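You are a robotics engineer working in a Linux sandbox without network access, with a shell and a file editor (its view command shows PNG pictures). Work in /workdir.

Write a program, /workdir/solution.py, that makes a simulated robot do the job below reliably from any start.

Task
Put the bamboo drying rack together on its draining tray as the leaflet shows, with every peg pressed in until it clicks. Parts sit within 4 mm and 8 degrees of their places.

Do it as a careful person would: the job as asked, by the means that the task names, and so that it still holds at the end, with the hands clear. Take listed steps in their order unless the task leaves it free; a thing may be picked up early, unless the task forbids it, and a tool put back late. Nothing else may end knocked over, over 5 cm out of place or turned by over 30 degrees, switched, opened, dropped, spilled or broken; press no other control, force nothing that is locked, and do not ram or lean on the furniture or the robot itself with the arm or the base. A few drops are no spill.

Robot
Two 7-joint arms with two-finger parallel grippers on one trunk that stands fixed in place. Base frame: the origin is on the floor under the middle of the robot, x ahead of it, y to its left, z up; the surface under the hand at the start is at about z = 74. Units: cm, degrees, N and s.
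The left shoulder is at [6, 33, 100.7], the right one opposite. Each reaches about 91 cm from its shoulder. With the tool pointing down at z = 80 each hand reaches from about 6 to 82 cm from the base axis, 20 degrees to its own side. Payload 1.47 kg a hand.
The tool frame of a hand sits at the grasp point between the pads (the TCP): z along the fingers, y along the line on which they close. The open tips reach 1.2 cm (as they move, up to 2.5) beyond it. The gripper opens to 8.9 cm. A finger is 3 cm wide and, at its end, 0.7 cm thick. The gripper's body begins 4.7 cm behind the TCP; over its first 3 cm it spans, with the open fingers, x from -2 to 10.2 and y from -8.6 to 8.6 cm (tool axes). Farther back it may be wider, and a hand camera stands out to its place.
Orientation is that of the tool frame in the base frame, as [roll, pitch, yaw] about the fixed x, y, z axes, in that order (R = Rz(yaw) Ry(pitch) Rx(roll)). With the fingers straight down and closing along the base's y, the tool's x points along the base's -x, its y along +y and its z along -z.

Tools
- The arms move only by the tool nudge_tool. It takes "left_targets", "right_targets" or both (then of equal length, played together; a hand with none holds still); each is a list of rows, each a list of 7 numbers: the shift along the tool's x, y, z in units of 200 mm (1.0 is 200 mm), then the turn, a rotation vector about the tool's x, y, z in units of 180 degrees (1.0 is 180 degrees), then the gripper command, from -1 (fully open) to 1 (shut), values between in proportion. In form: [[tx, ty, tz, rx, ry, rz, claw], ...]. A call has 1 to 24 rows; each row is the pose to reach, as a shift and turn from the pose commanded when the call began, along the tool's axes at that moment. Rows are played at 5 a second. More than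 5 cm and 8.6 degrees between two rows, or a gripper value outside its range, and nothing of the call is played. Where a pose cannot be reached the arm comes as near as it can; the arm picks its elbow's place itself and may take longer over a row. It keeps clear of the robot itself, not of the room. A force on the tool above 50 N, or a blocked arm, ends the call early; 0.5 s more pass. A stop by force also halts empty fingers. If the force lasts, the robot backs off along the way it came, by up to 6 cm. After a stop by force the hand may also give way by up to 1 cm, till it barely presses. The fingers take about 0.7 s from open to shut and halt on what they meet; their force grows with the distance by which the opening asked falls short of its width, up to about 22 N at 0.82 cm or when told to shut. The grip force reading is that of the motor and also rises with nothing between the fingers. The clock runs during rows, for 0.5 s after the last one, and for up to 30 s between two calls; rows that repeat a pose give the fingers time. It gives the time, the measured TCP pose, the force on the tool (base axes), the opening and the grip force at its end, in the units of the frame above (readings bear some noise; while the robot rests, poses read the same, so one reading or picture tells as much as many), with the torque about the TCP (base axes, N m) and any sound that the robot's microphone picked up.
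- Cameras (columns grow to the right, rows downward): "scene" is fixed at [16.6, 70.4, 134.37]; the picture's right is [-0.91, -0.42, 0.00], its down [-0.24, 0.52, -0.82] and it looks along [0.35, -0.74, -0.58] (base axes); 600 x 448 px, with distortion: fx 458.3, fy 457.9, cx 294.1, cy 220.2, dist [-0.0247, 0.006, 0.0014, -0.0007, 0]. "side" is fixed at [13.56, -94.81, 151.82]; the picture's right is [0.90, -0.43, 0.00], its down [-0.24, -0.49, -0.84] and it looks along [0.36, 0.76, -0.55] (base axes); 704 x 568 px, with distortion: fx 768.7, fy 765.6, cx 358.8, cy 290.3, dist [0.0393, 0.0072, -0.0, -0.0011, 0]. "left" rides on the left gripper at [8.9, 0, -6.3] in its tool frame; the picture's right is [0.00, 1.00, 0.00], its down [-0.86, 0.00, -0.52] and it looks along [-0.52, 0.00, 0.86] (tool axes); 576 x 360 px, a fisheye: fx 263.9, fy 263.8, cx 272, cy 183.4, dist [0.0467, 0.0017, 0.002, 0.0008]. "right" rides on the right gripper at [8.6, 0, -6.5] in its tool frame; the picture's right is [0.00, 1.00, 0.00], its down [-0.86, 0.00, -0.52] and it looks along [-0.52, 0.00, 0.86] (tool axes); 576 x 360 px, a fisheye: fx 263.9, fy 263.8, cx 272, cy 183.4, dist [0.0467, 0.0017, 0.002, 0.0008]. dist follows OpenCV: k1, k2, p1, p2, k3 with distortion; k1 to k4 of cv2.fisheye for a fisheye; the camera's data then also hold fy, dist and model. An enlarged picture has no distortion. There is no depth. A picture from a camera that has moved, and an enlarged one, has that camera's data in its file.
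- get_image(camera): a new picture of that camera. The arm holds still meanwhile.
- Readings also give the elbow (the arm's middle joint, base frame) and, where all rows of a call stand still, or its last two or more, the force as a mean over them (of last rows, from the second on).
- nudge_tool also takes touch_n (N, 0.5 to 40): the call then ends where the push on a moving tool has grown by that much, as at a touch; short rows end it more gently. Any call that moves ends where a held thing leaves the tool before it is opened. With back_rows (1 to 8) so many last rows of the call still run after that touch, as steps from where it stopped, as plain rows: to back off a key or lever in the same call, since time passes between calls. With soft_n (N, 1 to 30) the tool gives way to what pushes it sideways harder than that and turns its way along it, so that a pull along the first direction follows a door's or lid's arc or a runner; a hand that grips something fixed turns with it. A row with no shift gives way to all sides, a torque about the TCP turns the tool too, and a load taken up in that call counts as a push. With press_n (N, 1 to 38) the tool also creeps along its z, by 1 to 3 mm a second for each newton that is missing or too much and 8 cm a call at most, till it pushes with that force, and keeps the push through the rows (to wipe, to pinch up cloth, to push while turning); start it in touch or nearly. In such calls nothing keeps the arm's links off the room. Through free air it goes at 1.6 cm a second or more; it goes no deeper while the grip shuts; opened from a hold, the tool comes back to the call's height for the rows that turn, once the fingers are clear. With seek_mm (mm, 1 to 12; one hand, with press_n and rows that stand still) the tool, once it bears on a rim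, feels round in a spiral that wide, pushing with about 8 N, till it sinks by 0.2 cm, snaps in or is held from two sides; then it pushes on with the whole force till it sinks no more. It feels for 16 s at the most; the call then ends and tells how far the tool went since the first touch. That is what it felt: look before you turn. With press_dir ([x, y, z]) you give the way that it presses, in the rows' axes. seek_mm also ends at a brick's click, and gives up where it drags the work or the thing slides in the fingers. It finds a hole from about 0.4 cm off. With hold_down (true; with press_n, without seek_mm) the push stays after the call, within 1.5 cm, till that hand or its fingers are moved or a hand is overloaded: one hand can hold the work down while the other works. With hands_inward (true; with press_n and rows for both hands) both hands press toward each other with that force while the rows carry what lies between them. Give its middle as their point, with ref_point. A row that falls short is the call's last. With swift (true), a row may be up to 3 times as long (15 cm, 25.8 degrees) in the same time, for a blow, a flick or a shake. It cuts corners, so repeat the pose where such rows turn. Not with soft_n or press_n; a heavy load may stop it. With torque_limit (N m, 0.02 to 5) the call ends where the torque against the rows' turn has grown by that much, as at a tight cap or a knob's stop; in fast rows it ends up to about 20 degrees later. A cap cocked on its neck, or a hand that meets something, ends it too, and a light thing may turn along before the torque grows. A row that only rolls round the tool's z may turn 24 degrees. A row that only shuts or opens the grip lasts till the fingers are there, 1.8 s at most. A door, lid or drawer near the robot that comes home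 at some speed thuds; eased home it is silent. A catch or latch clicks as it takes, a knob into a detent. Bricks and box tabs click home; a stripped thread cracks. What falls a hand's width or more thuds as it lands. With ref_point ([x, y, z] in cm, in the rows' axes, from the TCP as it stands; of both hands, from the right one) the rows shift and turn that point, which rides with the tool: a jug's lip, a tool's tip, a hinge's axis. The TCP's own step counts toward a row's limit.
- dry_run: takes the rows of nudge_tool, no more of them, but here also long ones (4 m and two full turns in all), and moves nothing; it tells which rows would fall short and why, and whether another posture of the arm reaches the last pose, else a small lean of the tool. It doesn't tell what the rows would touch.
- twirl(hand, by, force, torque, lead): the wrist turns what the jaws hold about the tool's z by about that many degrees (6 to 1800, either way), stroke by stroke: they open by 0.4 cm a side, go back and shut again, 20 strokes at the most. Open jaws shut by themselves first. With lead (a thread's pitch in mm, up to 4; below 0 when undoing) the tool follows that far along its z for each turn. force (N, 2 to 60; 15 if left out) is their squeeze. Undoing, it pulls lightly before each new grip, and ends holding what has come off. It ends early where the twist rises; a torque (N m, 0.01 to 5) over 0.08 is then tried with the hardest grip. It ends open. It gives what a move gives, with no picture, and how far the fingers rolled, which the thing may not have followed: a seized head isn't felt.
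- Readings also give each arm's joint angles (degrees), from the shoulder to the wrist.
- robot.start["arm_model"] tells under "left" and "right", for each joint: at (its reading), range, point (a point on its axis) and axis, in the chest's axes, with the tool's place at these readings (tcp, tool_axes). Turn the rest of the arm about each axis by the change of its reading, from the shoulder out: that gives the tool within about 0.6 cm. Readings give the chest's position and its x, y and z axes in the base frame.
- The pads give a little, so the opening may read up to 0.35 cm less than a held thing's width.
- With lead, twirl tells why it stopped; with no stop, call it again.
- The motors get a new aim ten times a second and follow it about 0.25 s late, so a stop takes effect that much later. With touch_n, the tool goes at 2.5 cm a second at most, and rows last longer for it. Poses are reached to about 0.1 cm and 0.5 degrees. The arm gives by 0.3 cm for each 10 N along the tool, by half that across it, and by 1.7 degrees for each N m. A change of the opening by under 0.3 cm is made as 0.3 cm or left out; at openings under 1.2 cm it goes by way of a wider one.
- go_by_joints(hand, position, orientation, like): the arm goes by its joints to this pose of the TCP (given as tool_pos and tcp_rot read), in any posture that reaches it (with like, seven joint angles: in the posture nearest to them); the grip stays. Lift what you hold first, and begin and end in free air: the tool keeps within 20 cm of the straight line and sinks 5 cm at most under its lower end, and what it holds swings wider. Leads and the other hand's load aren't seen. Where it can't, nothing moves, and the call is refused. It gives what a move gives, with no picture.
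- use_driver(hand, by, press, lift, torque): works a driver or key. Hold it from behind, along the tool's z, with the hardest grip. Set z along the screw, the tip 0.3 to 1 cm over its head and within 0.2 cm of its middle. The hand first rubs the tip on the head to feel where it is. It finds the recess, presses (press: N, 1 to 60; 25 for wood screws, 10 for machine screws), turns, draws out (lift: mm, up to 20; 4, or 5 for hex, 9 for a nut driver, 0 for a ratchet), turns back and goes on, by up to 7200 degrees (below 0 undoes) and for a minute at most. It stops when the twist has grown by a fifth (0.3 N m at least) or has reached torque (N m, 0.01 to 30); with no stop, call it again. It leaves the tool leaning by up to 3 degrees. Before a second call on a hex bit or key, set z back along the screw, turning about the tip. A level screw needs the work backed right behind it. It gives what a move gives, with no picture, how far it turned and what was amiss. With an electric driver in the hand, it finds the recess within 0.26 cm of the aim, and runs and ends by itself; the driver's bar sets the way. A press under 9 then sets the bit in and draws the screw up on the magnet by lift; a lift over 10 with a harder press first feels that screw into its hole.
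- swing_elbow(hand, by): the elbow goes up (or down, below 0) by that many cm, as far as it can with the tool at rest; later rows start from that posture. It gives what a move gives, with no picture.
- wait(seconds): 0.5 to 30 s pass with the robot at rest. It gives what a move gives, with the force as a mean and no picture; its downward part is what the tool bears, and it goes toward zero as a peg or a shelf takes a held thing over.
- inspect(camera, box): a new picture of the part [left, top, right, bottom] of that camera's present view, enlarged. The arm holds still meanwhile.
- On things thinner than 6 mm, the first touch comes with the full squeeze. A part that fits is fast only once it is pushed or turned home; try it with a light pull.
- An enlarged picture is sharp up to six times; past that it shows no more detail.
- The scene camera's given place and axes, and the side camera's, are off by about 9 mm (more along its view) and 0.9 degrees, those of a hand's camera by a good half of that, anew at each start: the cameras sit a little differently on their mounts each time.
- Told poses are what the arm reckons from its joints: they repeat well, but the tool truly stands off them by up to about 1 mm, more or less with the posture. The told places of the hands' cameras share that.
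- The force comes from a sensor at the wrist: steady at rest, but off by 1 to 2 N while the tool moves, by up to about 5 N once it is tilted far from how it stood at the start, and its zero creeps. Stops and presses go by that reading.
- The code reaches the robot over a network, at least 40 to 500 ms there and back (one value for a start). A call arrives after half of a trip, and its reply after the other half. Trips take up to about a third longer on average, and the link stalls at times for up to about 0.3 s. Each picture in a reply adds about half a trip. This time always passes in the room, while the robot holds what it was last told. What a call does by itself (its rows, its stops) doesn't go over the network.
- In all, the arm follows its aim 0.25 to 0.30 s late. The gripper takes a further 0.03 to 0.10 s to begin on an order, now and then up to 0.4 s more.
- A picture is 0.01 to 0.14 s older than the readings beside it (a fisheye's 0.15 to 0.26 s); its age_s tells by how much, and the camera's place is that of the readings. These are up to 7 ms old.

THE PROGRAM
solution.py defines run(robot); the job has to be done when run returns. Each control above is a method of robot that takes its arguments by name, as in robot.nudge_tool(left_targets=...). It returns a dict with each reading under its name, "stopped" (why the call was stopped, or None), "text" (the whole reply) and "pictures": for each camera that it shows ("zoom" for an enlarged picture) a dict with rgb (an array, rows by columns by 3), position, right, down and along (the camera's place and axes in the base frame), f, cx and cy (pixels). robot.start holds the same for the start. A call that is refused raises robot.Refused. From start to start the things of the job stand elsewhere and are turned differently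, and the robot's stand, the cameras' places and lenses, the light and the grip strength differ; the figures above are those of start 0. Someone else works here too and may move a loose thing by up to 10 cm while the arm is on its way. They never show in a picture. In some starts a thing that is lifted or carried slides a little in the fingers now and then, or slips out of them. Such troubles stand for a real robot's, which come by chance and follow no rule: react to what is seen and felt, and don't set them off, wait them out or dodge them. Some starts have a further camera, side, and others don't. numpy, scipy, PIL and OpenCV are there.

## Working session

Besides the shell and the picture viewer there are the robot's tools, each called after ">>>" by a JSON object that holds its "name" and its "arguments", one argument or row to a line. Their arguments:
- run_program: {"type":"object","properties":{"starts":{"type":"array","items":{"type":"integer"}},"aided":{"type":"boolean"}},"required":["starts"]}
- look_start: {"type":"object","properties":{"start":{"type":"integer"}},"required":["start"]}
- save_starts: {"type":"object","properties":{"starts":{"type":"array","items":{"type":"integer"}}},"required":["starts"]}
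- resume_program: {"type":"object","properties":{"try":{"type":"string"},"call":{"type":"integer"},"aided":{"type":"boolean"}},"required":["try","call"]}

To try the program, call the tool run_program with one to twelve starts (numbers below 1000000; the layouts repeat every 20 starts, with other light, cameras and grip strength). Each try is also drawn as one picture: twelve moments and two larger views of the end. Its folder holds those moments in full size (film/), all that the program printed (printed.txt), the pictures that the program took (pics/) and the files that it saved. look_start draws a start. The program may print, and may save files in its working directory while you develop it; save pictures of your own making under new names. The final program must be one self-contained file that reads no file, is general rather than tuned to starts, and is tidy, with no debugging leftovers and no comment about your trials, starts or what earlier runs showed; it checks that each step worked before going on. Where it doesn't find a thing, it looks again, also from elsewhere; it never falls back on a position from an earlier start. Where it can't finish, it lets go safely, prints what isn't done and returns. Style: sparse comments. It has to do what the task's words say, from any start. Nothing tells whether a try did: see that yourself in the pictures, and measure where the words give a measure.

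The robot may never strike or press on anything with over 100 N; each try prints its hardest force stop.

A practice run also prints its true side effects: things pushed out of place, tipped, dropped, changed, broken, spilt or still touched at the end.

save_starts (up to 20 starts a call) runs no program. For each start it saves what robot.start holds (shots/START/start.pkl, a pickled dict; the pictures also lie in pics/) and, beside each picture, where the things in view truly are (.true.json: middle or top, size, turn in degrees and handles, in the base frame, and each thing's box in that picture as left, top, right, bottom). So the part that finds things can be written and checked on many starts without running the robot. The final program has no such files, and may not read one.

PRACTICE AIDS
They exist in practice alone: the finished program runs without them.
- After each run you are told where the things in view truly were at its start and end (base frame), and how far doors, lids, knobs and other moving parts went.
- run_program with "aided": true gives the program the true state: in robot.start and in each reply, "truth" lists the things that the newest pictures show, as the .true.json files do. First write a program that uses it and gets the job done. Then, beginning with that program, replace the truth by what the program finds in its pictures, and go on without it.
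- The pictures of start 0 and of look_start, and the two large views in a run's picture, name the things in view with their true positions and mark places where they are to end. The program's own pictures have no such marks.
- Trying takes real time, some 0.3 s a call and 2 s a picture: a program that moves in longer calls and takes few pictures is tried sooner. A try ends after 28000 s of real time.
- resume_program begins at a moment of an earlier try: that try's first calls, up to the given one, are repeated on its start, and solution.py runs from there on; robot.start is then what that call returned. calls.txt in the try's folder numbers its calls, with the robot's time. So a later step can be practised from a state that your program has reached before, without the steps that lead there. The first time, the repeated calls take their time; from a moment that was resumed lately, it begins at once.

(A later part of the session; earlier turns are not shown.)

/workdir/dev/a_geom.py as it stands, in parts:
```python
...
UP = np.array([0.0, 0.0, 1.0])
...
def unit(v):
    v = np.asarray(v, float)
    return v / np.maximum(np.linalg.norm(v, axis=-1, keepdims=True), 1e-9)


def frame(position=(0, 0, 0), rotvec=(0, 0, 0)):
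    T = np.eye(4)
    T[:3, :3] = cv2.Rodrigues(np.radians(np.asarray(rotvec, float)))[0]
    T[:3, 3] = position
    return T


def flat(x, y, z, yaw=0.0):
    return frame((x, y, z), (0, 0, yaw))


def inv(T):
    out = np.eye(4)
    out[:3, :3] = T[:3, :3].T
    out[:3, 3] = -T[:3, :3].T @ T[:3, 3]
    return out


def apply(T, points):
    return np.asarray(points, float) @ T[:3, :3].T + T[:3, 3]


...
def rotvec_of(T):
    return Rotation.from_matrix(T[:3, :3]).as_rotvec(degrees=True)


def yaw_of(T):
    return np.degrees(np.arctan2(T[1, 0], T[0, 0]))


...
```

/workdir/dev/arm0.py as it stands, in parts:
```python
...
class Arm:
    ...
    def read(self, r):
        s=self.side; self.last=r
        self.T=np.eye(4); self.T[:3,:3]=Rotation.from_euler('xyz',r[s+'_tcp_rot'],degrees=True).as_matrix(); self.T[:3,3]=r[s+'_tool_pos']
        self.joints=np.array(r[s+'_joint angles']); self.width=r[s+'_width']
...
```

View /workdir/tmp/a.png

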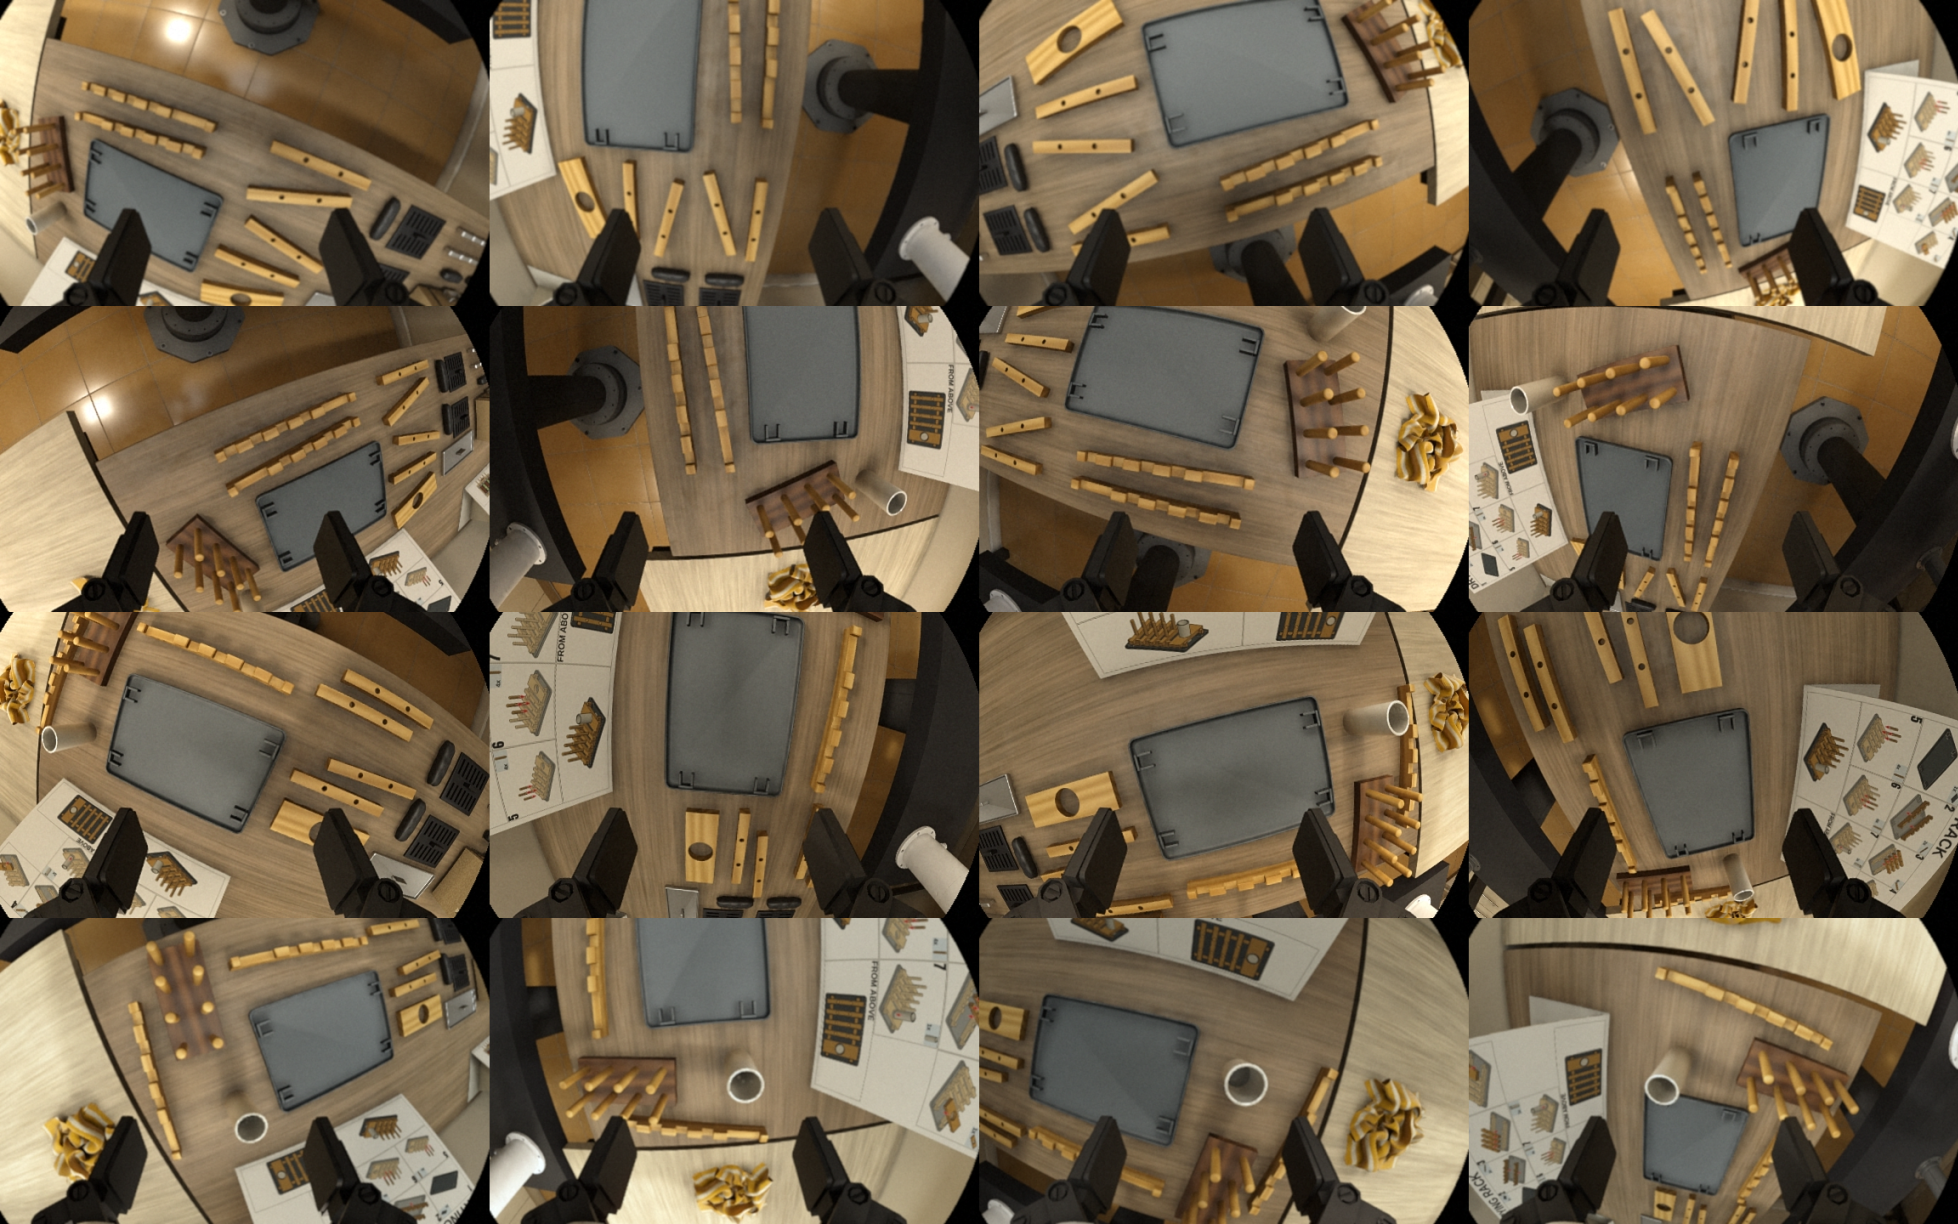

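```bash
cd /workdir; cat > dev/b_shapes.py <<'E'


# ---------------------------------------------------------------- the kit

TABLE = 74.0
SHINE, COOL, WHITE, HUE = range(4)  # the picture channels in which an edge shows best
FLOOR = 0.4  # the tray's floor above the table
RAIL_Y = 6.0
NOTCH_X = (-10.6, -6.2, -1.8, 2.6)
SHELF_X = 8.8
HOLE_X = 3.0
PEG_R, PEG_LENGTH, TENON = 0.65, 8.5, 1.3
CUP_R, CUP_LENGTH = 2.2, 10.0


def box(x, y, z):
    return np.array([sorted(x), sorted(y), sorted(z)], float).T


def box_points(boxes, step):
    """Points all over the faces of the boxes."""
    out = []
    for lo, hi in boxes:
        axes = [np.linspace(a, b, int(np.ceil((b - a) / step)) + 1) for a, b in zip(lo, hi)]
        grid = np.stack(np.meshgrid(*axes, indexing="ij"), -1).reshape(-1, 3)
        out.append(grid[((grid == lo) | (grid == hi)).any(1)])
    return np.vstack(out)


def line_edge(a, b, out, normal, channel=SHINE, step=0.5):
    """Samples of a face's edge: point, tangent, way out of the face, the face's normal, channel."""
    a, b = np.array(a, float), np.array(b, float)
    length = np.linalg.norm(b - a)
    along = np.linspace(0.2, length - 0.2, max(4, int(length / step)))
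    return [[*(a + unit(b - a) * t), *unit(b - a), *out, *normal, channel] for t in along]


def ring_edge(x, z, radius, outward, normal_z, channel=SHINE):
    angles = np.linspace(0, 2 * np.pi, int(8 + 12 * radius), endpoint=False)
    return [[x + radius * c, radius * s, z, -s, c, 0, outward * c, outward * s, 0, 0, 0, normal_z, channel]
            for c, s in zip(np.cos(angles), np.sin(angles))]


class Shape:
    """Boxes for hiding and clearance, points well inside, and edges to match in pictures."""
    bamboo = True
    round = False

    def finish(self, boxes, core, edges):
        self.boxes = np.array(boxes)
        self.core = np.array(core, float)
        self.edges = np.array(edges, float)
        self.skin = box_points(self.boxes, 0.6)

    def outline(self, pose, eye):
        """Edges of the faces that look up and at the eye, in the shape's own frame."""
        e = self.edges
        lit = e[:, 9:12] @ pose[2, :3] > 0.6
        facing = (unit(apply(inv(pose), eye) - e[:, :3]) * e[:, 9:12]).sum(1) > 0.15
        return e[lit & facing]


class Bar(Shape):
    """A bar along x, with notches (middle, width) cut into its top or, at a depth below 0, its underside."""

    def __init__(self, name, size, notches, depth, holes=(), hole_radius=0.0):
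        self.name, self.size = name, np.array(size)
        hx, hy, hz = self.size / 2
        s = np.sign(depth)
        cuts = [-hx] + [x + k * w / 2 for x, w in notches for k in (-1, 1)] + [hx]
        floor = s * hz - depth
        boxes = [box((-hx, hx), (-hy, hy), (-s * hz, floor))]
        edges = []
        for k in (-1, 1):
            edges += line_edge((-hx, k * hy, -s * hz), (hx, k * hy, -s * hz), (0, k, 0), (0, 0, -s))
            edges += line_edge((-hx, k * hy, -s * hz), (hx, k * hy, -s * hz), (0, 0, -s), (0, k, 0))
            edges += line_edge((k * hx, -hy, -s * hz), (k * hx, hy, -s * hz), (k, 0, 0), (0, 0, -s), step=0.25)
            for j in (-1, 1):
                edges += line_edge((j * hx, k * hy, -hz), (j * hx, k * hy, hz), (j, 0, 0), (0, k, 0), step=0.25)
        for i, (a, b) in enumerate(zip(cuts, cuts[1:])):
            z = floor if i % 2 else s * hz
            for k in (-1, 1):
                edges += line_edge((a, k * hy, z), (b, k * hy, z), (0, k, 0), (0, 0, s))
                edges += line_edge((a, k * hy, z), (b, k * hy, z), (0, 0, s), (0, k, 0))
            if i % 2 == 0:
                boxes.append(box((a, b), (-hy, hy), (floor, z)))
                for x, k in ((a, -1), (b, 1)):
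                    x -= k * (0.05 if abs(x) < hx and depth > 0 else 0)  # chamfer
                    edges += line_edge((x, -hy, z), (x, hy, z), (k, 0, 0), (0, 0, s))
                    if depth > 0 and abs(x) < hx:
                        for j in (-1, 1):
                            edges += line_edge((x, j * hy, floor), (x, j * hy, z), (k, 0, 0), (0, j, 0))
        for x in holes:
            for k in (-1, 1):
                edges += ring_edge(x, k * hz, hole_radius, -1, k)
        along = np.array([0, 0.9, -0.9, 0.5, -0.5, 0.7, -0.7, 0.2, -0.2]) * hx
        across = [0] if hy < 2 else [hy - 1, 1 - hy]
        core = [(x, y, -depth / 2) for x in along for y in across if hy < 2 or abs(x) > 3]
        self.finish(boxes, core, edges)
        self.rests = [frame((0, 0, hz))]
        self.spills = [frame((0, 0, hy), (90, 0, 0)), frame((0, 0, hy), (-90, 0, 0)), frame((0, 0, hz), (180, 0, 0))]
        self.period = 360 if depth > 0 else 180


class Rod(Shape):
    """A round thing along z. Its outline is given in a frame whose x points at the eye."""
    round = True

    def __init__(self, name, radius, length, tenon, fillet):
        self.name, self.radius, self.tenon, self.fillet = name, radius, tenon, fillet
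        self.size = np.array([2 * radius, 2 * radius, length])
        self.bamboo = tenon > 0
        h = length / 2
        boxes = [box((-radius * a, radius * a), (-radius * b, radius * b), (tenon - h, h))
                 for a, b in ((0.95, 0.4), (0.4, 0.95), (0.72, 0.72))]
        edges = []
        if tenon:
            boxes.append(box((-0.35, 0.35), (-0.35, 0.35), (-h, tenon - h)))
            for k in (-1, 1):
                edges += line_edge((0, k * radius, tenon - h + 0.2), (0, k * radius, h - fillet),
                                   (0, k, 0), (0, 0, 0), HUE, step=0.3)
        else:
            edges = ring_edge(0, h, radius, 1, 1, WHITE) + ring_edge(0, h, radius - 0.3, -1, 1, WHITE)
        self.finish(boxes, [(0, 0, z * h) for z in (0.3, 0.8, -0.4, 0.55, -0.1)], edges)
        self.rests = [frame((0, 0, h))]
        self.spills = [frame((0, 0, radius), (0, 90, 0))]
        self.period = 360

    def outline(self, pose, eye):
        if not self.tenon:
            return self.edges
        eye = apply(inv(pose), eye)
        h, r, f = self.size[2] / 2, self.radius, self.fillet
        angles = np.radians(np.linspace(105, 255, 11))
        radial = np.c_[np.cos(angles), np.sin(angles), 0 * angles]
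        tangent = np.cross(UP, radial)
        edges = [self.edges] if np.hypot(*eye[:2]) > 3 * r else []
        for z, sign, radius, bend in ((h - f, 1, r - f, f), (self.tenon - h, -1, r, 0)):
            side = np.sign(sign * (eye[2] - z)) or 1
            centre = side * radial * radius + UP * z
            out = unit(np.cross(tangent, centre - eye))
            out *= np.sign((out * (side * radial + sign * UP)).sum(1))[:, None]
            rows = np.c_[centre + out * bend, tangent, out, 0 * out, np.full(len(out), HUE)]
            edges.append(rows if sign > 0 else rows[np.abs(radial[:, 1]) > 0.6])
        return np.vstack(edges)


class Tray(Shape):
    """The tray, from the middle of its underside, with x along the rails."""
    name = "tray"
    bamboo = False

    def __init__(self, rim=1.2, wall=1.3):
        self.size = np.array([28.0, 19.0, rim])
        boxes = [box((-14, 14), (-9.5, 9.5), (0, FLOOR))]
        edges = []
        for k in (-1, 1):
            boxes += [box((-14, 14), (k * 9.2, k * 9.5), (0, rim)), box((k * 13.7, k * 14), (-9.5, 9.5), (0, rim))]
            edges += line_edge((-12.6, k * 9.5, rim - 0.2), (12.6, k * 9.5, rim - 0.2), (0, k, 0), UP, COOL)
            edges += line_edge((k * 14, -8.1, rim - 0.2), (k * 14, 8.1, rim - 0.2), (k, 0, 0), UP, COOL)
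            for y in (-RAIL_Y, RAIL_Y):
                boxes.append(box((k * 13.1, k * 13.5), (y - 1.15, y + 1.15), (0, wall)))
                edges += line_edge((k * 13.1, y - 0.7, wall), (k * 13.1, y + 0.7, wall), (-k, 0, 0), UP, WHITE)
                for j in (-1, 1):
                    boxes.append(box((k * 11, k * 13.1), (y + j * 0.8, y + j * 1.15), (0, wall)))
                    for d, out in ((0.8, -j), (1.15, j)):
                        edges += line_edge((k * 11.1, y + j * d, wall), (k * 12.9, y + j * d, wall),
                                           (0, out, 0), UP, WHITE, step=0.3)
        core = [(x, y, FLOOR) for x in (0, 12.3, -12.3, 6, -6) for y in (0, 8, -8)]
        self.finish(boxes, core, edges)
        self.rests = [np.eye(4)]
        self.period = 180


TRAY = Tray()
RAIL = Bar("rail", (26, 1.4, 3.2), [(x, 1.92) for x in NOTCH_X] + [(SHELF_X, 5.76)], 1.0)
SLAT = Bar("slat", (17, 1.8, 2.0), [(-RAIL_Y, 1.56), (RAIL_Y, 1.56)], -0.4, (-HOLE_X, HOLE_X), 0.43)
SHELF = Bar("shelf", (17, 5.6, 1.6), [(-RAIL_Y, 1.56), (RAIL_Y, 1.56)], -0.4, (0,), 2.32)
PEG = Rod("peg", PEG_R, PEG_LENGTH, TENON, 0.4)
CUP = Rod("cup", CUP_R, CUP_LENGTH, 0, 0)


class Thing:
    def __init__(self, shape, pose):
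        self.shape, self.pose = shape, pose
        self.placed = False

    @property
    def place(self):
        return self.pose[:3, 3]


def tip_reach(width):
    """How far the fingertips stand beyond the TCP; they swing on links 5.5 cm long."""
    return np.sqrt(5.5 ** 2 - ((width - 2) / 2) ** 2) - 3.02


def finger_boxes(width):
    e, w = tip_reach(width), width / 2
    out = []
    for k in (-1, 1):
        out += [box((-1.55, 1.55), (k * w, k * (w + 0.7)), (e - 1.6, e)),
                box((-1.55, 1.55), (k * w, k * (w + 1.3)), (e - 3.6, e - 1.6)),
                box((-1.6, 1.6), (k * (w + 0.2), k * (w + 2.4)), (e - 5.0, e - 3.6)),
                box((-1.7, 1.7), (k * min(w + 0.3, 1.5), k * (w + 4.1)), (-7.0, e - 5.0))]
    return np.array(out)


BODY_BOXES = np.array([box((-2.2, 2.2), (-6.2, 6.2), (-7.7, -4.7)), box((-4.2, 4.2), (-6.5, 6.5), (-16, -7.7)),
                       box((6.0, 10.4), (-2.5, 2.5), (-9.5, -4.7)), box((3, 9), (-1.5, 1.5), (-14, -8))])
E
cat > dev/c_vision.py <<'E'


# ---------------------------------------------------------------- seeing

def sample(image, uv):
    pts = np.ascontiguousarray(uv.reshape(-1, 2), np.float32)
    pad = -len(pts) % 1024
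    grid = np.vstack([pts, np.zeros((pad, 2), np.float32)]).reshape(-1, 1024, 2)
    if not len(grid):
        return np.zeros(uv.shape[:-1] + image.shape[2:], np.float32)
    values = cv2.remap(image, grid, None, cv2.INTER_LINEAR, borderMode=cv2.BORDER_REPLICATE)
    return values.reshape(-1, *image.shape[2:])[:len(pts)].reshape(uv.shape[:-1] + image.shape[2:])


def hidden(eye, points, pose, boxes, grow):
    """Which points lie behind one of the boxes, seen from the eye."""
    back = inv(pose)
    origin = apply(back, eye)
    ray = apply(back, points) - origin
    ray = np.where(np.abs(ray) < 1e-9, 1e-9, ray)[:, None]
    a, b = (boxes[:, 0] - grow - origin) / ray, (boxes[:, 1] + grow - origin) / ray
    enter, leave = np.minimum(a, b).max(2), np.maximum(a, b).min(2)
    return ((enter < leave) & (enter < 1) & (leave > 0)).any(1)


class Camera:
    """What is learnt about one hand's camera: how it sits on its mount, and the table's colour in it."""

    def __init__(self):
        self.error = np.eye(4)
        self.table = None


class View:
    def __init__(self, picture, camera, tool, width):
        self.camera, self.tool, self.lens = camera, tool, picture
        u, _, vt = np.linalg.svd(np.c_[picture["right"], picture["down"], picture["along"]])
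        self.told = frame(picture["position"])
        self.told[:3, :3] = u @ vt
        self.slack = np.eye(4)
        self.fingers = finger_boxes(width)
        r, g, b = np.moveaxis(cv2.GaussianBlur(np.asarray(picture["rgb"], np.float32), (0, 0), 0.7), 2, 0)
        self.tint = np.dstack([np.log((r + 12) / (b + 12)), np.log((g + 12) / (b + 12)), np.maximum(r, b)])
        self.channels = np.dstack([r + g - 1.3 * b, 2 * (b - r), 1.5 * b, 200 * self.tint[..., 1]])
        h, w = r.shape
        x, y = np.meshgrid(np.arange(w), np.arange(h))
        usable = (x > 3) & (y > 3) & (x < w - 4) & (y < h - 4)
        usable &= np.hypot(x - picture["cx"], y - picture["cy"]) < 1.1 * picture["f"]
        self.usable = usable.astype(np.float32)
        self.clear = self.usable.copy()
        for one in self.fingers:
            uv = self.project(apply(tool, box_points([one + [[-0.25], [0.25]]], 1.0)))
            cv2.fillConvexPoly(self.clear, cv2.convexHull(uv.astype(np.int32)), 0)

    @property
    def pose(self):
        return self.told @ self.camera.error @ self.slack

    @property
    def eye(self):
        return self.pose[:3, 3]

    def project(self, points):
        pose, lens = self.pose, self.lens
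        d = (points - pose[:3, 3]) @ pose[:3, :3]
        r = np.hypot(d[..., 0], d[..., 1]) + 1e-9
        angle = np.minimum(np.arctan2(r, d[..., 2]), 1.5)
        a2, k = angle * angle, lens["dist"]
        scale = angle * (1 + a2 * (k[0] + a2 * (k[1] + a2 * (k[2] + a2 * k[3])))) / r
        return np.stack([lens["cx"] + lens["f"] * scale * d[..., 0], lens["cy"] + lens["fy"] * scale * d[..., 1]], -1)

    def sees(self, points, own, others):
        seen = sample(self.usable, self.project(points)) > 0.99
        seen &= ~hidden(self.eye, points, self.tool, self.fingers, 0.08)
        for thing in [own] + [t for t in others if t is not own]:
            if thing is not None and not (thing is own and own.shape.round):
                seen &= ~hidden(self.eye, points, thing.pose, thing.shape.boxes, -0.03)
        return seen

    def likeness(self, uv, shape):
        """From 0 to 1, how much these pixels have the shape's colour."""
        warm, hue, bright = np.moveaxis(sample(self.tint, uv), -1, 0)
        table_warm, table_hue = self.camera.table
        if shape is TRAY:
            return np.clip((table_warm - warm - 0.1) / 0.1, 0, 1) * (bright < 200)
        return np.clip((hue - table_hue - 0.08) / 0.1, 0, 1) * (bright > 25)

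    def learn_colours(self):
        x, y = np.meshgrid(np.arange(42, 80.0), np.arange(-25, 40.0))
        uv = self.project(np.stack([x, y, 0 * x + TABLE], -1))
        tint = sample(self.tint, uv)[sample(self.clear, uv) > 0.99]
        tint = tint[tint[:, 2] > 40]
        warm = tint[:, 0]
        # The table is the commonest of the warm colours; the tray is bluer, floor and bamboo are yellower.
        levels = np.arange(0.1, 0.7, 0.01)
        votes = [np.sum(np.abs(warm - v) < 0.04) for v in levels]
        return np.median(tint[np.abs(warm - levels[np.argmax(votes)]) < 0.05, :2], 0)


def facing(poses, eye):
    """Poses of a round thing, turned about its axis so that x points at the eye."""
    out = poses.copy()
    z = poses[..., :3, 2]
    y = unit(np.cross(z, eye - poses[..., :3, 3]) + 1e-6)
    out[..., :3, 0], out[..., :3, 1] = np.cross(y, z), y
    return out


def edges_in(view, thing):
    """The thing's edges in the base frame: points, tangents, ways out, channels."""
    pose = facing(thing.pose, view.eye) if thing.shape.round else thing.pose
    e = thing.shape.outline(pose, view.eye)
    return apply(pose, e[:, :3]), e[:, 3:6] @ pose[:3, :3].T, e[:, 6:9] @ pose[:3, :3].T, e[:, 12].astype(int)


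def match_edges(view, thing, others, reach):
    """For each visible edge point: the point, its normal in the picture, and how far off and how strong it is found."""
    points, tangents, outs, channel = edges_in(view, thing)
    seen = view.sees(points + 0.1 * outs, None, [t for t in others if t is not thing]) & view.sees(points, thing, others)
    points, tangents, outs, channel = points[seen], tangents[seen], outs[seen], channel[seen]
    uv = view.project(points)
    along = unit(view.project(points + 0.01 * tangents) - uv)
    normals = np.c_[along[:, 1], -along[:, 0]]
    normals *= np.sign(((view.project(points + 0.01 * outs) - uv) * normals).sum(1))[:, None]
    steps = np.arange(-reach - 1.5, reach + 1.6, 0.5)
    line = uv[:, None] + steps[:, None] * normals[:, None]
    rows = np.arange(len(points))
    profile = sum(sample(view.channels, line + k * along[:, None])[rows, :, channel] for k in (-1, 0, 1)) / 3
    slope, steps = profile[:, :-4] - profile[:, 4:], steps[2:-2]
    inner = slope[:, 1:-1]
    peaks = np.where((inner >= slope[:, :-2]) & (inner >= slope[:, 2:]), inner, 0)
    best = (peaks * np.exp(-0.5 * (steps[1:-1] / reach) ** 2)).argmax(1) + 1
    a, b, c = slope[rows, best - 1], slope[rows, best], slope[rows, best + 1]
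    offsets = steps[best] + 0.25 * np.clip((a - c) / np.minimum(a - 2 * b + c, -1e-6), -1, 1)
    return points, normals, offsets, np.clip((peaks[rows, best - 1] - 6) / 20, 0, 1)


def motion_rows(view, points, normals, origin, axes):
    """Pixels along the normals for each cm of shift along, and each degree of turn about, the axes."""
    uv = view.project(points)
    pull = np.stack([((view.project(points + 1e-3 * e) - uv) * normals).sum(1) * 1e3 for e in np.eye(3)], 1)
    return np.c_[pull @ axes, np.radians(np.cross(points - origin, pull) @ axes)]


def nudged(pose, step, axes):
    out = frame(rotvec=axes @ step[3:]) @ pose
    out[:3, 3] = pose[:3, 3] + axes @ step[:3]
    return out


def pose_change(pose, before, axes):
    return np.r_[(pose[:3, 3] - before[:3, 3]) @ axes, rotvec_of(pose @ inv(before)) @ axes]


RESTING = np.array([1, 1, 0.03, 0.05, 0.05, 5])
LOOSE = np.array([1, 1, 1, 5, 5, 5])
PIXEL_NOISE = 0.8


def fit(views, things, others=(), sigma=RESTING, axes=np.eye(3), reaches=(4, 3, 2, 1.5), camera=None):
    """Moves the things, and with `camera` also that camera's mount, till their edges lie on those in the views."""
    others = list(things) + [t for t in others if t not in things]
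    before = [t.pose.copy() for t in things]
    n = 6 * len(things)
    prior = [np.tile(sigma, len(things))]
    if camera:
        prior += [[1, 1, 1, 1, 1, 1], np.tile([0.03, 0.03, 0.03, 0.04, 0.04, 0.04], len(views))]
    prior = np.concatenate(prior) ** -2.0
    for reach in reaches:
        blocks, offsets, weights = [], [], []
        for (j, view), (i, thing) in itertools.product(enumerate(views), enumerate(things)):
            points, normals, off, weight = match_edges(view, thing, others, reach)
            rows = np.zeros((len(points), len(prior)))
            rows[:, 6 * i:6 * i + 6] = motion_rows(view, points, normals, thing.place, axes)
            if camera:
                own = -motion_rows(view, points, normals, view.eye, view.pose[:3, :3])
                rows[:, n:n + 6] = own * (view.camera is camera)
                rows[:, n + 6 + 6 * j:n + 12 + 6 * j] = own
            blocks.append(rows), offsets.append(off), weights.append(weight)
        J, r, w = np.vstack(blocks), np.concatenate(offsets), np.concatenate(weights) / PIXEL_NOISE ** 2
        state = [pose_change(t.pose, b, axes) for t, b in zip(things, before)]
        if camera:
            state += [np.r_[T[:3, 3], rotvec_of(T)] for T in [camera.error] + [v.slack for v in views]]
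        state = np.concatenate(state)
        step = np.zeros(len(prior))
        for width in (1.0, 0.5, 0.3, 0.3):
            Jw = J.T * (w / (1 + ((r - J @ step) / (width * reach)) ** 2) ** 2)
            step = np.linalg.solve(Jw @ J + np.diag(prior), Jw @ r - prior * state)
        for i, thing in enumerate(things):
            thing.pose = nudged(thing.pose, step[6 * i:6 * i + 6], axes)
        if camera:
            camera.error = camera.error @ frame(step[n:n + 3], step[n + 3:n + 6])
            for j, view in enumerate(views):
                view.slack = view.slack @ frame(*step[n + 6 + 6 * j:n + 12 + 6 * j].reshape(2, 3))


def support(views, thing, others=()):
    """How well the pictures bear a thing out: the share of its edges found in place, and their number."""
    found = total = 0
    for view in views:
        points, _, offsets, weights = match_edges(view, thing, others, 2)
        slack = np.maximum(1.2, 0.07 * view.lens["f"] / np.linalg.norm(points - view.eye, axis=1))
        found += np.sum(np.minimum(2 * weights, 1) * (np.abs(offsets) < slack))
        total += len(points)
    return found / max(total, 1), total


def contrast(views, shape, poses, margin, others=None):
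    """For many poses of like tilt at once: how much the inside stands out along the outline."""
    total, count = np.zeros(len(poses)), np.zeros(len(poses))
    for view in views:
        eye = view.eye
        turned = facing(poses, eye) if shape.round else poses
        middle = turned[len(poses) // 2]
        if others is None:
            e = shape.outline(middle, middle[:3, 3] + 25 * UP + 10 * middle[:3, 0] * shape.round)
        else:
            e = shape.outline(middle, eye)
            e = e[view.sees(apply(middle, e[:, :3]), Thing(shape, middle), others)]
        e = e[e[:, 12] == COOL] if shape is TRAY else e
        e = e[::max(1, len(e) // 60)]
        inward = min(margin, 0.15) if shape is CUP else margin
        values, ok = [], True
        for local in (e[:, :3] - inward * e[:, 6:9], e[:, :3] + margin * e[:, 6:9]):
            uv = view.project(np.einsum("kij,nj->kni", turned[:, :3, :3], local) + turned[:, None, :3, 3])
            values.append(sample(view.channels, uv)[:, np.arange(len(e)), e[:, 12].astype(int)])
            ok = ok & (sample(view.clear if others is None else view.usable, uv) > 0.99)
        total += (np.tanh((values[0] - values[1]) / 45) * ok).sum(1)
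        count += ok.sum(1)
    return total / (count + 15)


def colour_share(views, shape, points):
    """For each point: whether it has the shape's colour in all views that show it, and whether any does."""
    least, shown = np.ones(points.shape[:-1]), np.zeros(points.shape[:-1], bool)
    for view in views:
        uv = view.project(points)
        clear = sample(view.clear, uv) > 0.99
        least = np.where(clear, np.minimum(least, view.likeness(uv, shape)), least)
        shown |= clear
    return least, shown


def pose_grid(rest, spots, yaws):
    turns = np.array([flat(0, 0, 0, yaw) @ rest for yaw in yaws])
    poses = np.tile(turns, (len(spots), 1, 1))
    poses[:, :3, 3] += np.repeat(spots, len(yaws), 0)
    return poses


def search(views, shape, rest, area, count, level=TABLE):
    """Likely poses, best first, of a shape that rests in this way within the area (x0, x1, y0, y1)."""
    upright = shape.round and rest[2, 2] > 0.9
    step = 1.0 if shape is TRAY else 0.25 if upright else 0.5
    x, y = np.meshgrid(np.arange(area[0], area[1], step), np.arange(area[2], area[3], step))
    spots = np.c_[x.ravel(), y.ravel(), np.full(x.size, level)]
    tilted = rest[2, 2] < 0.9
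    yaws = [0] if upright else np.arange(0, 360 if tilted else shape.period, 3)
    if shape is not CUP:
        reach = 3.5 * (shape is SHELF)
        around = [apply(rest, shape.core[0] * [0, 0, 1]) + reach * np.array([np.cos(a), np.sin(a), 0])
                  for a in np.arange(0, np.pi, 0.4)[:8 if reach else 1]]
        least, shown = colour_share(views, shape, spots[:, None] + np.array(around))
        spots = spots[((least > 0.3) & shown).any(1)]
    poses = pose_grid(rest, spots, yaws)
    misses = np.zeros(len(poses))
    for i, point in enumerate(shape.core if shape is not CUP else []):
        least, shown = colour_share(views, shape, poses[:, :3, :3] @ point + poses[:, :3, 3])
        misses += np.where(shown, 1 - least, 0.3)
        keep = misses < 0.9 + 0.15 * i
        poses, misses = poses[keep], misses[keep]
    margin = 0.7 if shape is TRAY else 0.35
    scores = np.concatenate([[]] + [contrast(views, shape, poses[i:i + 4000], margin)
                                    for i in range(0, len(poses), 4000)])
    found = []
    while len(found) < count and len(poses) and scores.max() > 0.2:
        best = poses[scores.argmax()]
        found.append(best)
        apart = np.linalg.norm(poses[:, :2, 3] - best[:2, 3], axis=1) > 1.5
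        if not upright:
            apart |= np.einsum("kij,ij->k", poses[:, :3, :3], best[:3, :3]) < 2.9
        poses, scores = poses[apart], scores[apart]
    return found


def slide_in(views, thing, others, spans, axes=np.eye(3), origin=None, margin=0.2):
    """Tries the thing on a grid of shifts and turns (span and step for each of six) and leaves it at the best."""
    ranges = [np.arange(-span, span + 1e-6, step) if span else [0] for span, step in spans]
    steps = np.array(list(itertools.product(*ranges)))
    origin = thing.place if origin is None else origin
    turns = Rotation.from_rotvec(steps[:, 3:] @ axes.T, degrees=True).as_matrix()
    poses = np.tile(np.eye(4), (len(steps), 1, 1))
    poses[:, :3, :3] = turns @ thing.pose[:3, :3]
    poses[:, :3, 3] = turns @ (thing.place - origin) + origin + steps[:, :3] @ axes.T
    scores = contrast(views, thing.shape, poses, margin, [t for t in others if t is not thing])
    scores -= 0.02 * np.sum((steps / [max(span, 1e-6) for span, _ in spans]) ** 2, 1)
    thing.pose = poses[scores.argmax()]
E
cat > dev/dbg.py <<'E'
import pickle, os, sys, time, glob, json
os.environ['OPENBLAS_NUM_THREADS']='1'
for f in sorted(glob.glob('/workdir/dev/[a-f]_*.py')): exec(compile(open(f).read(),f,'exec'))
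np.set_printoptions(precision=3,suppress=True,linewidth=200)
def draw(view,things,scale=2,fingers=False,gain=1.0,text=None):
    im=cv2.resize(np.clip(view.lens['rgb'][:,:,::-1]*float(gain),0,255).astype(np.uint8),None,fx=scale,fy=scale,interpolation=cv2.INTER_CUBIC)
    for t in things:
        P,N,off,w=match_edges(view,t,things,2)
        for uv,o,ww in zip(view.project(P),off,w):
            cv2.circle(im,tuple(int(round(((a+.5)*scale-.5)*8)) for a in uv),8,(0,255,0) if ww>.2 and abs(o)<1.2 else (0,0,255),-1,cv2.LINE_AA,3)
    if fingers:
        for lo,hi in view.fingers:
            for ax in range(3):
                for a,b in itertools.product((0,1),(0,1)):
                    P=np.zeros((12,3)); o=[i for i in range(3) if i!=ax]; P[:,ax]=np.linspace(lo[ax],hi[ax],12); P[:,o[0]]=(lo,hi)[a][o[0]]; P[:,o[1]]=(lo,hi)[b][o[1]]
                    cv2.polylines(im,[((view.project(apply(view.tool,P))+.5)*scale).astype(np.int32)],False,(255,0,255),1)
    if text: cv2.putText(im,text,(8,22),0,.7,(255,255,0),2)
    return im
def sheet(ims,cols,name='/workdir/tmp/a.png'):
    ims=list(ims)
    while len(ims)%cols: ims.append(ims[0]*0)
    cv2.imwrite(name,np.vstack([np.hstack(ims[i:i+cols]) for i in range(0,len(ims),cols)]))
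def xyy(t): return np.r_[t.place,yaw_of(t.pose)].round(2)
E
cat > tmp/t1.py <<'E'
exec(open('/workdir/dev/dbg.py').read())
log=pickle.load(open('runs/005_start0/log.pkl','rb')); m=np.load('tmp/mL.npy')
cam=Camera(); cam.error=frame(m[:3],np.degrees(m[3:]))
def V(i):
    T=np.eye(4);T[:3,:3]=log[i][2];T[:3,3]=log[i][1]; return View(log[i][3],cam,T,log[i][4])
tray=Thing(TRAY,flat(59.95,1.3,74,-90))
fit([V(18),V(20),V(22),V(24)],[tray]); print(xyy(tray))
sheet([draw(V(i),[tray],1.6,True,2.5) for i in (28,29,31,32)],2)
E
python3 tmp/t1.py
```

```text
[ 59.97   1.25  74.07 -90.06]
```

View /workdir/tmp/a.png

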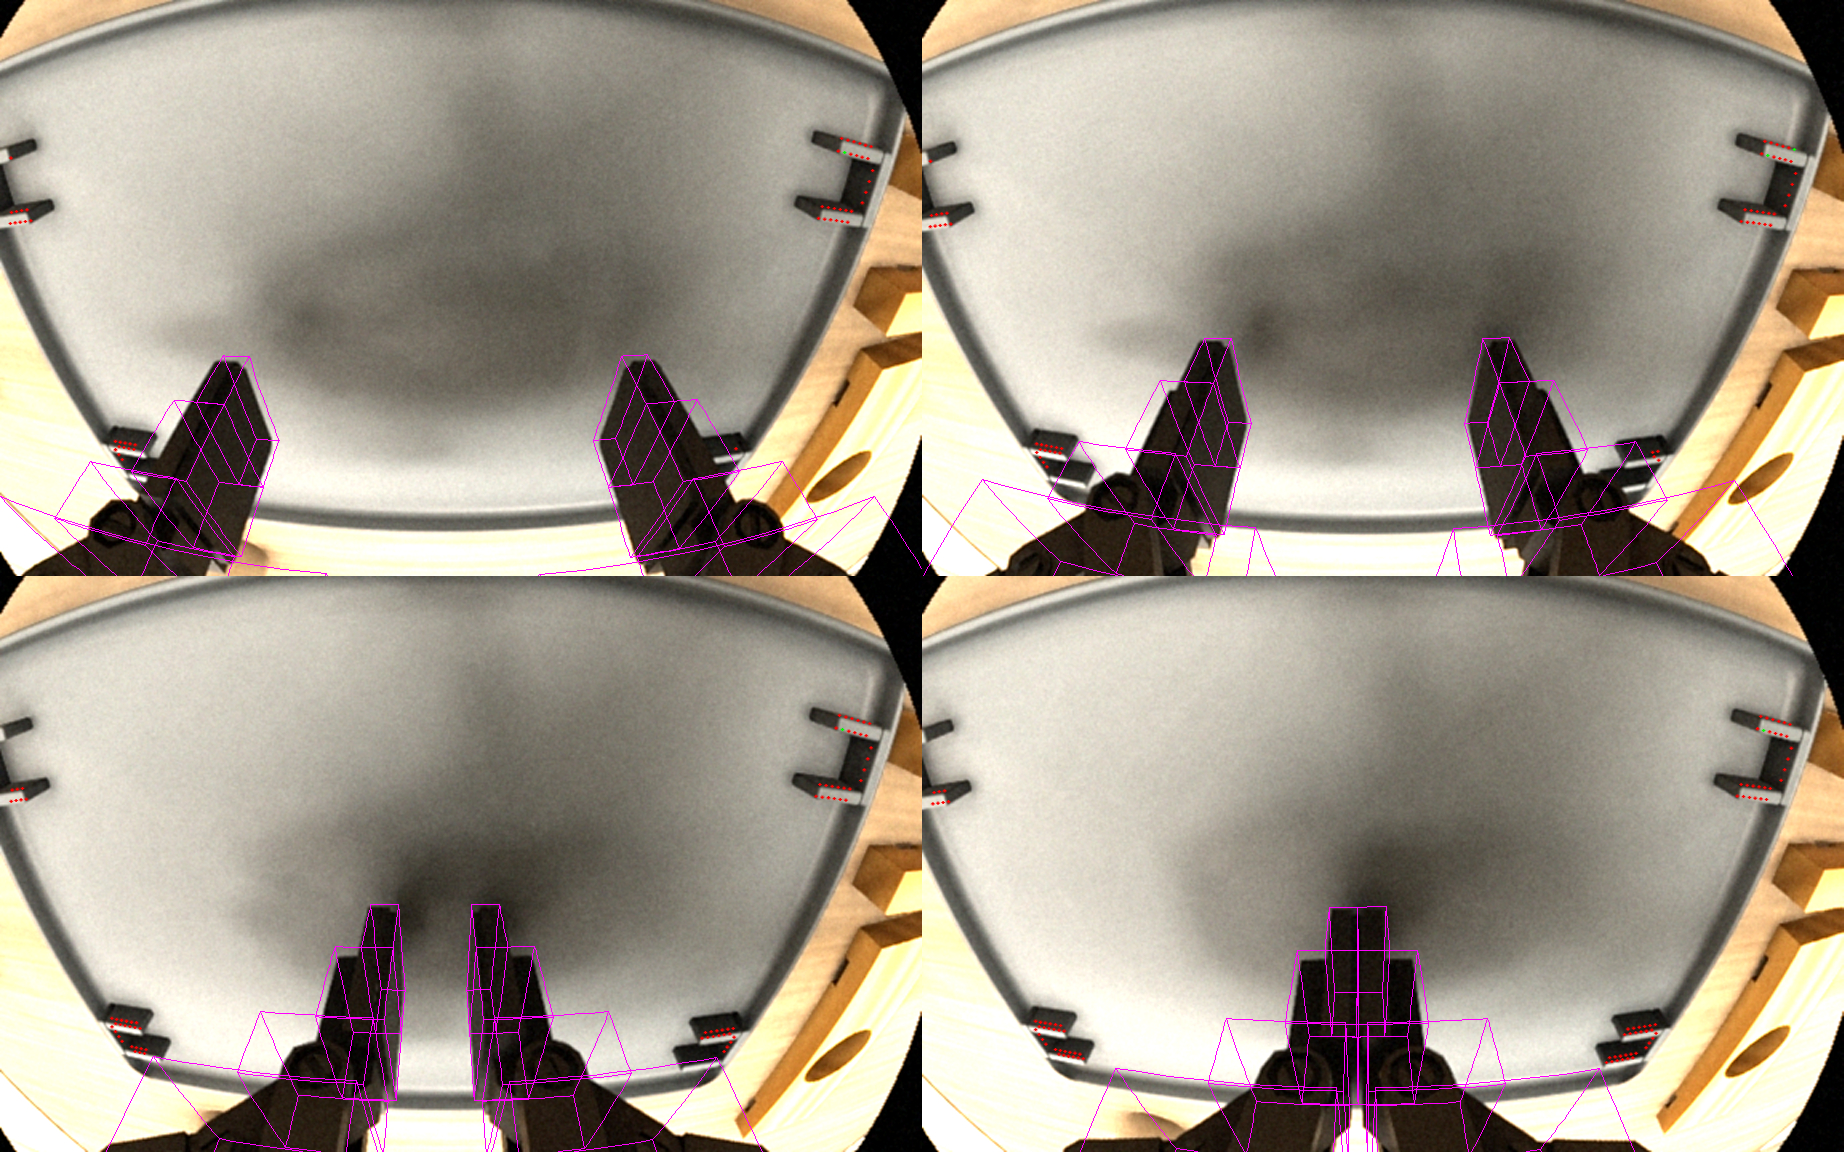

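```bash
cd /workdir; python3 - <<'E'
s=open('dev/b_shapes.py').read()
a=s.index('class Tray(Shape)'); b=s.index('TRAY = Tray()')
s=s[:a]+'''class Tray(Shape):
    """The tray, from the middle of its underside, with x along the rails."""
    name = "tray"
    bamboo = False

    def __init__(self, hx=14.0, hy=9.5, rim=1.2, wall=1.4, inner=0.8, outer=1.15, end=13.1, bead=0.15):
        self.size, self.bead = np.array([28.0, 19.0, rim]), bead
        boxes = [box((-13.8, 13.8), (-9.3, 9.3), (0, FLOOR))]
        edges = []
        x, y, z = hx - bead, hy - bead, rim - bead
        for k in (-1, 1):
            boxes += [box((-13, 13), (k * 9.25, k * 9.45), (0, z)), box((k * 13.75, k * 13.95), (-8.5, 8.5), (0, z))]
            edges += line_edge((-12.6, k * y, z), (12.6, k * y, z), (0, k, 0), UP, COOL)
            edges += line_edge((k * x, -8.1, z), (k * x, 8.1, z), (k, 0, 0), UP, COOL)
            for c in (-RAIL_Y, RAIL_Y):
                boxes.append(box((k * end, k * 13.5), (c - outer, c + outer), (0, wall)))
                edges += line_edge((k * end, c - 0.7, wall), (k * end, c + 0.7, wall), (-k, 0, 0), UP, WHITE)
                for j in (-1, 1):
                    boxes.append(box((k * 11, k * end), (c + j * inner, c + j * outer), (0, wall)))
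                    for d, out in ((inner, -j), (outer, j)):
                        edges += line_edge((k * 11.1, c + j * d, wall), (k * 12.9, c + j * d, wall),
                                           (0, out, 0), UP, WHITE, step=0.3)
        core = [(x, y, FLOOR) for x in (0, 12.3, -12.3, 6, -6) for y in (0, 8, -8)]
        self.finish(boxes, core, edges)
        self.rests = [np.eye(4)]
        self.period = 180

    def outline(self, pose, eye):
        e = self.edges.copy()
        ray = unit(e[:, :3] - apply(inv(pose), eye))
        away = (ray * e[:, 6:9]).sum(1)
        rim = e[:, 12] == COOL
        side = unit(np.cross(e[:, 3:6], ray))
        side *= np.sign((side * (e[:, 6:9] + UP)).sum(1))[:, None]
        e[rim, :3] += self.bead * side[rim]
        return e[np.where(rim, away > -0.15, away < -0.08)]


'''+s[b:]
s=s.replace('''                box((-1.55, 1.55), (k * w, k * (w + 1.3)), (e - 3.6, e - 1.6)),
                box((-1.6, 1.6), (k * (w + 0.2), k * (w + 2.4)), (e - 5.0, e - 3.6)),
                box((-1.7, 1.7), (k * min(w + 0.3, 1.5), k * (w + 4.1)), (-7.0, e - 5.0))]''','''                box((-1.0, 1.0), (k * w, k * (w + 1.35)), (e - 4.0, e - 0.7)),
                box((-1.3, 1.3), (k * w, k * (w + 2.0)), (e - 5.4, e - 4.0)),
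                box((-1.5, 1.5), (k * min(w + 0.3, 1.5), k * (w + 3.4)), (-7.0, e - 5.4))]''').replace("(k * w, k * (w + 0.7)), (e - 1.6, e))","(k * w, k * (w + 0.7)), (e - 4.0, e))")
open('dev/b_shapes.py','w').write(s)
E
cat > tmp/t1.py <<'E'
exec(open('/workdir/dev/dbg.py').read())
from scipy.optimize import least_squares
log=pickle.load(open('runs/005_start0/log.pkl','rb')); m=np.load('tmp/mL.npy')
cam=Camera(); cam.error=frame(m[:3],np.degrees(m[3:]))
def V(i):
    T=np.eye(4);T[:3,:3]=log[i][2];T[:3,3]=log[i][1]; return View(log[i][3],cam,T,log[i][4])
VV=[V(i) for i in (4,8,18,20,22,24,26,28,31)]
x=np.array([59.97,1.25,-90.06,14,9.5,1.2,1.4,.8,1.15,13.1,.15]); x0=x.copy()
def th(x): return Thing(Tray(*x[3:]),flat(x[0],x[1],74.07,x[2]))
for reach in (4,3,2,2):
    t=th(x); M=[]
    for v in VV:
        P,N,o,w=match_edges(v,t,[t],reach); A=edges_in(v,t)[0]
        idx=np.linalg.norm(P[:,None]-A[None],axis=2).argmin(1); M.append((v,idx,len(A),N,v.project(P)+N*o[:,None],w))
    def res(x):
        t=th(x); o=[]
        for v,idx,n,N,q,w in M:
            A=edges_in(v,t)[0]
            o.append(((v.project(A[idx])-q)*N).sum(1)*w if len(A)==n else 0*w)
        return np.r_[np.concatenate(o),(x-x0)[3:]*3]
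    x=least_squares(res,x,loss='soft_l1',f_scale=.5,diff_step=None,max_nfev=8).x; print(x,np.median(abs(res(x))))
for v in VV:
    t=th(x); fit([v],[t]); print(xyy(t),support([v],t))
sheet([draw(VV[i],[th(x)],1.6,True,2) for i in (2,4,6,8)],2)
E
python3 tmp/t1.py
```

```text
[ 59.994   1.24  -90.039  14.039   9.521   1.405   1.527   0.794   1.111  13.122   0.187] 0.2017013942702226
[ 59.993   1.24  -90.038  14.036   9.518   1.401   1.525   0.795   1.109  13.123   0.174] 0.20383105380509092
[ 59.993   1.24  -90.039  14.036   9.518   1.401   1.52    0.796   1.107  13.126   0.175] 0.2046748476543802
[ 59.993   1.24  -90.039  14.036   9.518   1.401   1.521   0.796   1.107  13.126   0.175] 0.20552094782900818
[ 59.92   1.24  74.07 -90.39] (np.float32(1.0), 38)
[ 60.     1.24  74.07 -90.02] (np.float32(1.0), 54)
[ 60.04   1.24  74.05 -90.06] (np.float32(0.99180806), 228)
[ 59.99   1.22  74.05 -90.02] (np.float32(1.0), 216)
[ 59.96   1.2   74.08 -90.1 ] (np.float32(0.89757854), 106)
[ 60.     1.24  74.1  -90.07] (np.float32(1.0), 111)
[ 59.78   1.17  74.03 -90.09] (np.float32(0.98062027), 168)
[ 59.99   1.26  74.07 -90.05] (np.float32(1.0), 121)
[ 59.99   1.27  74.07 -90.04] (np.float32(1.0), 111)
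```

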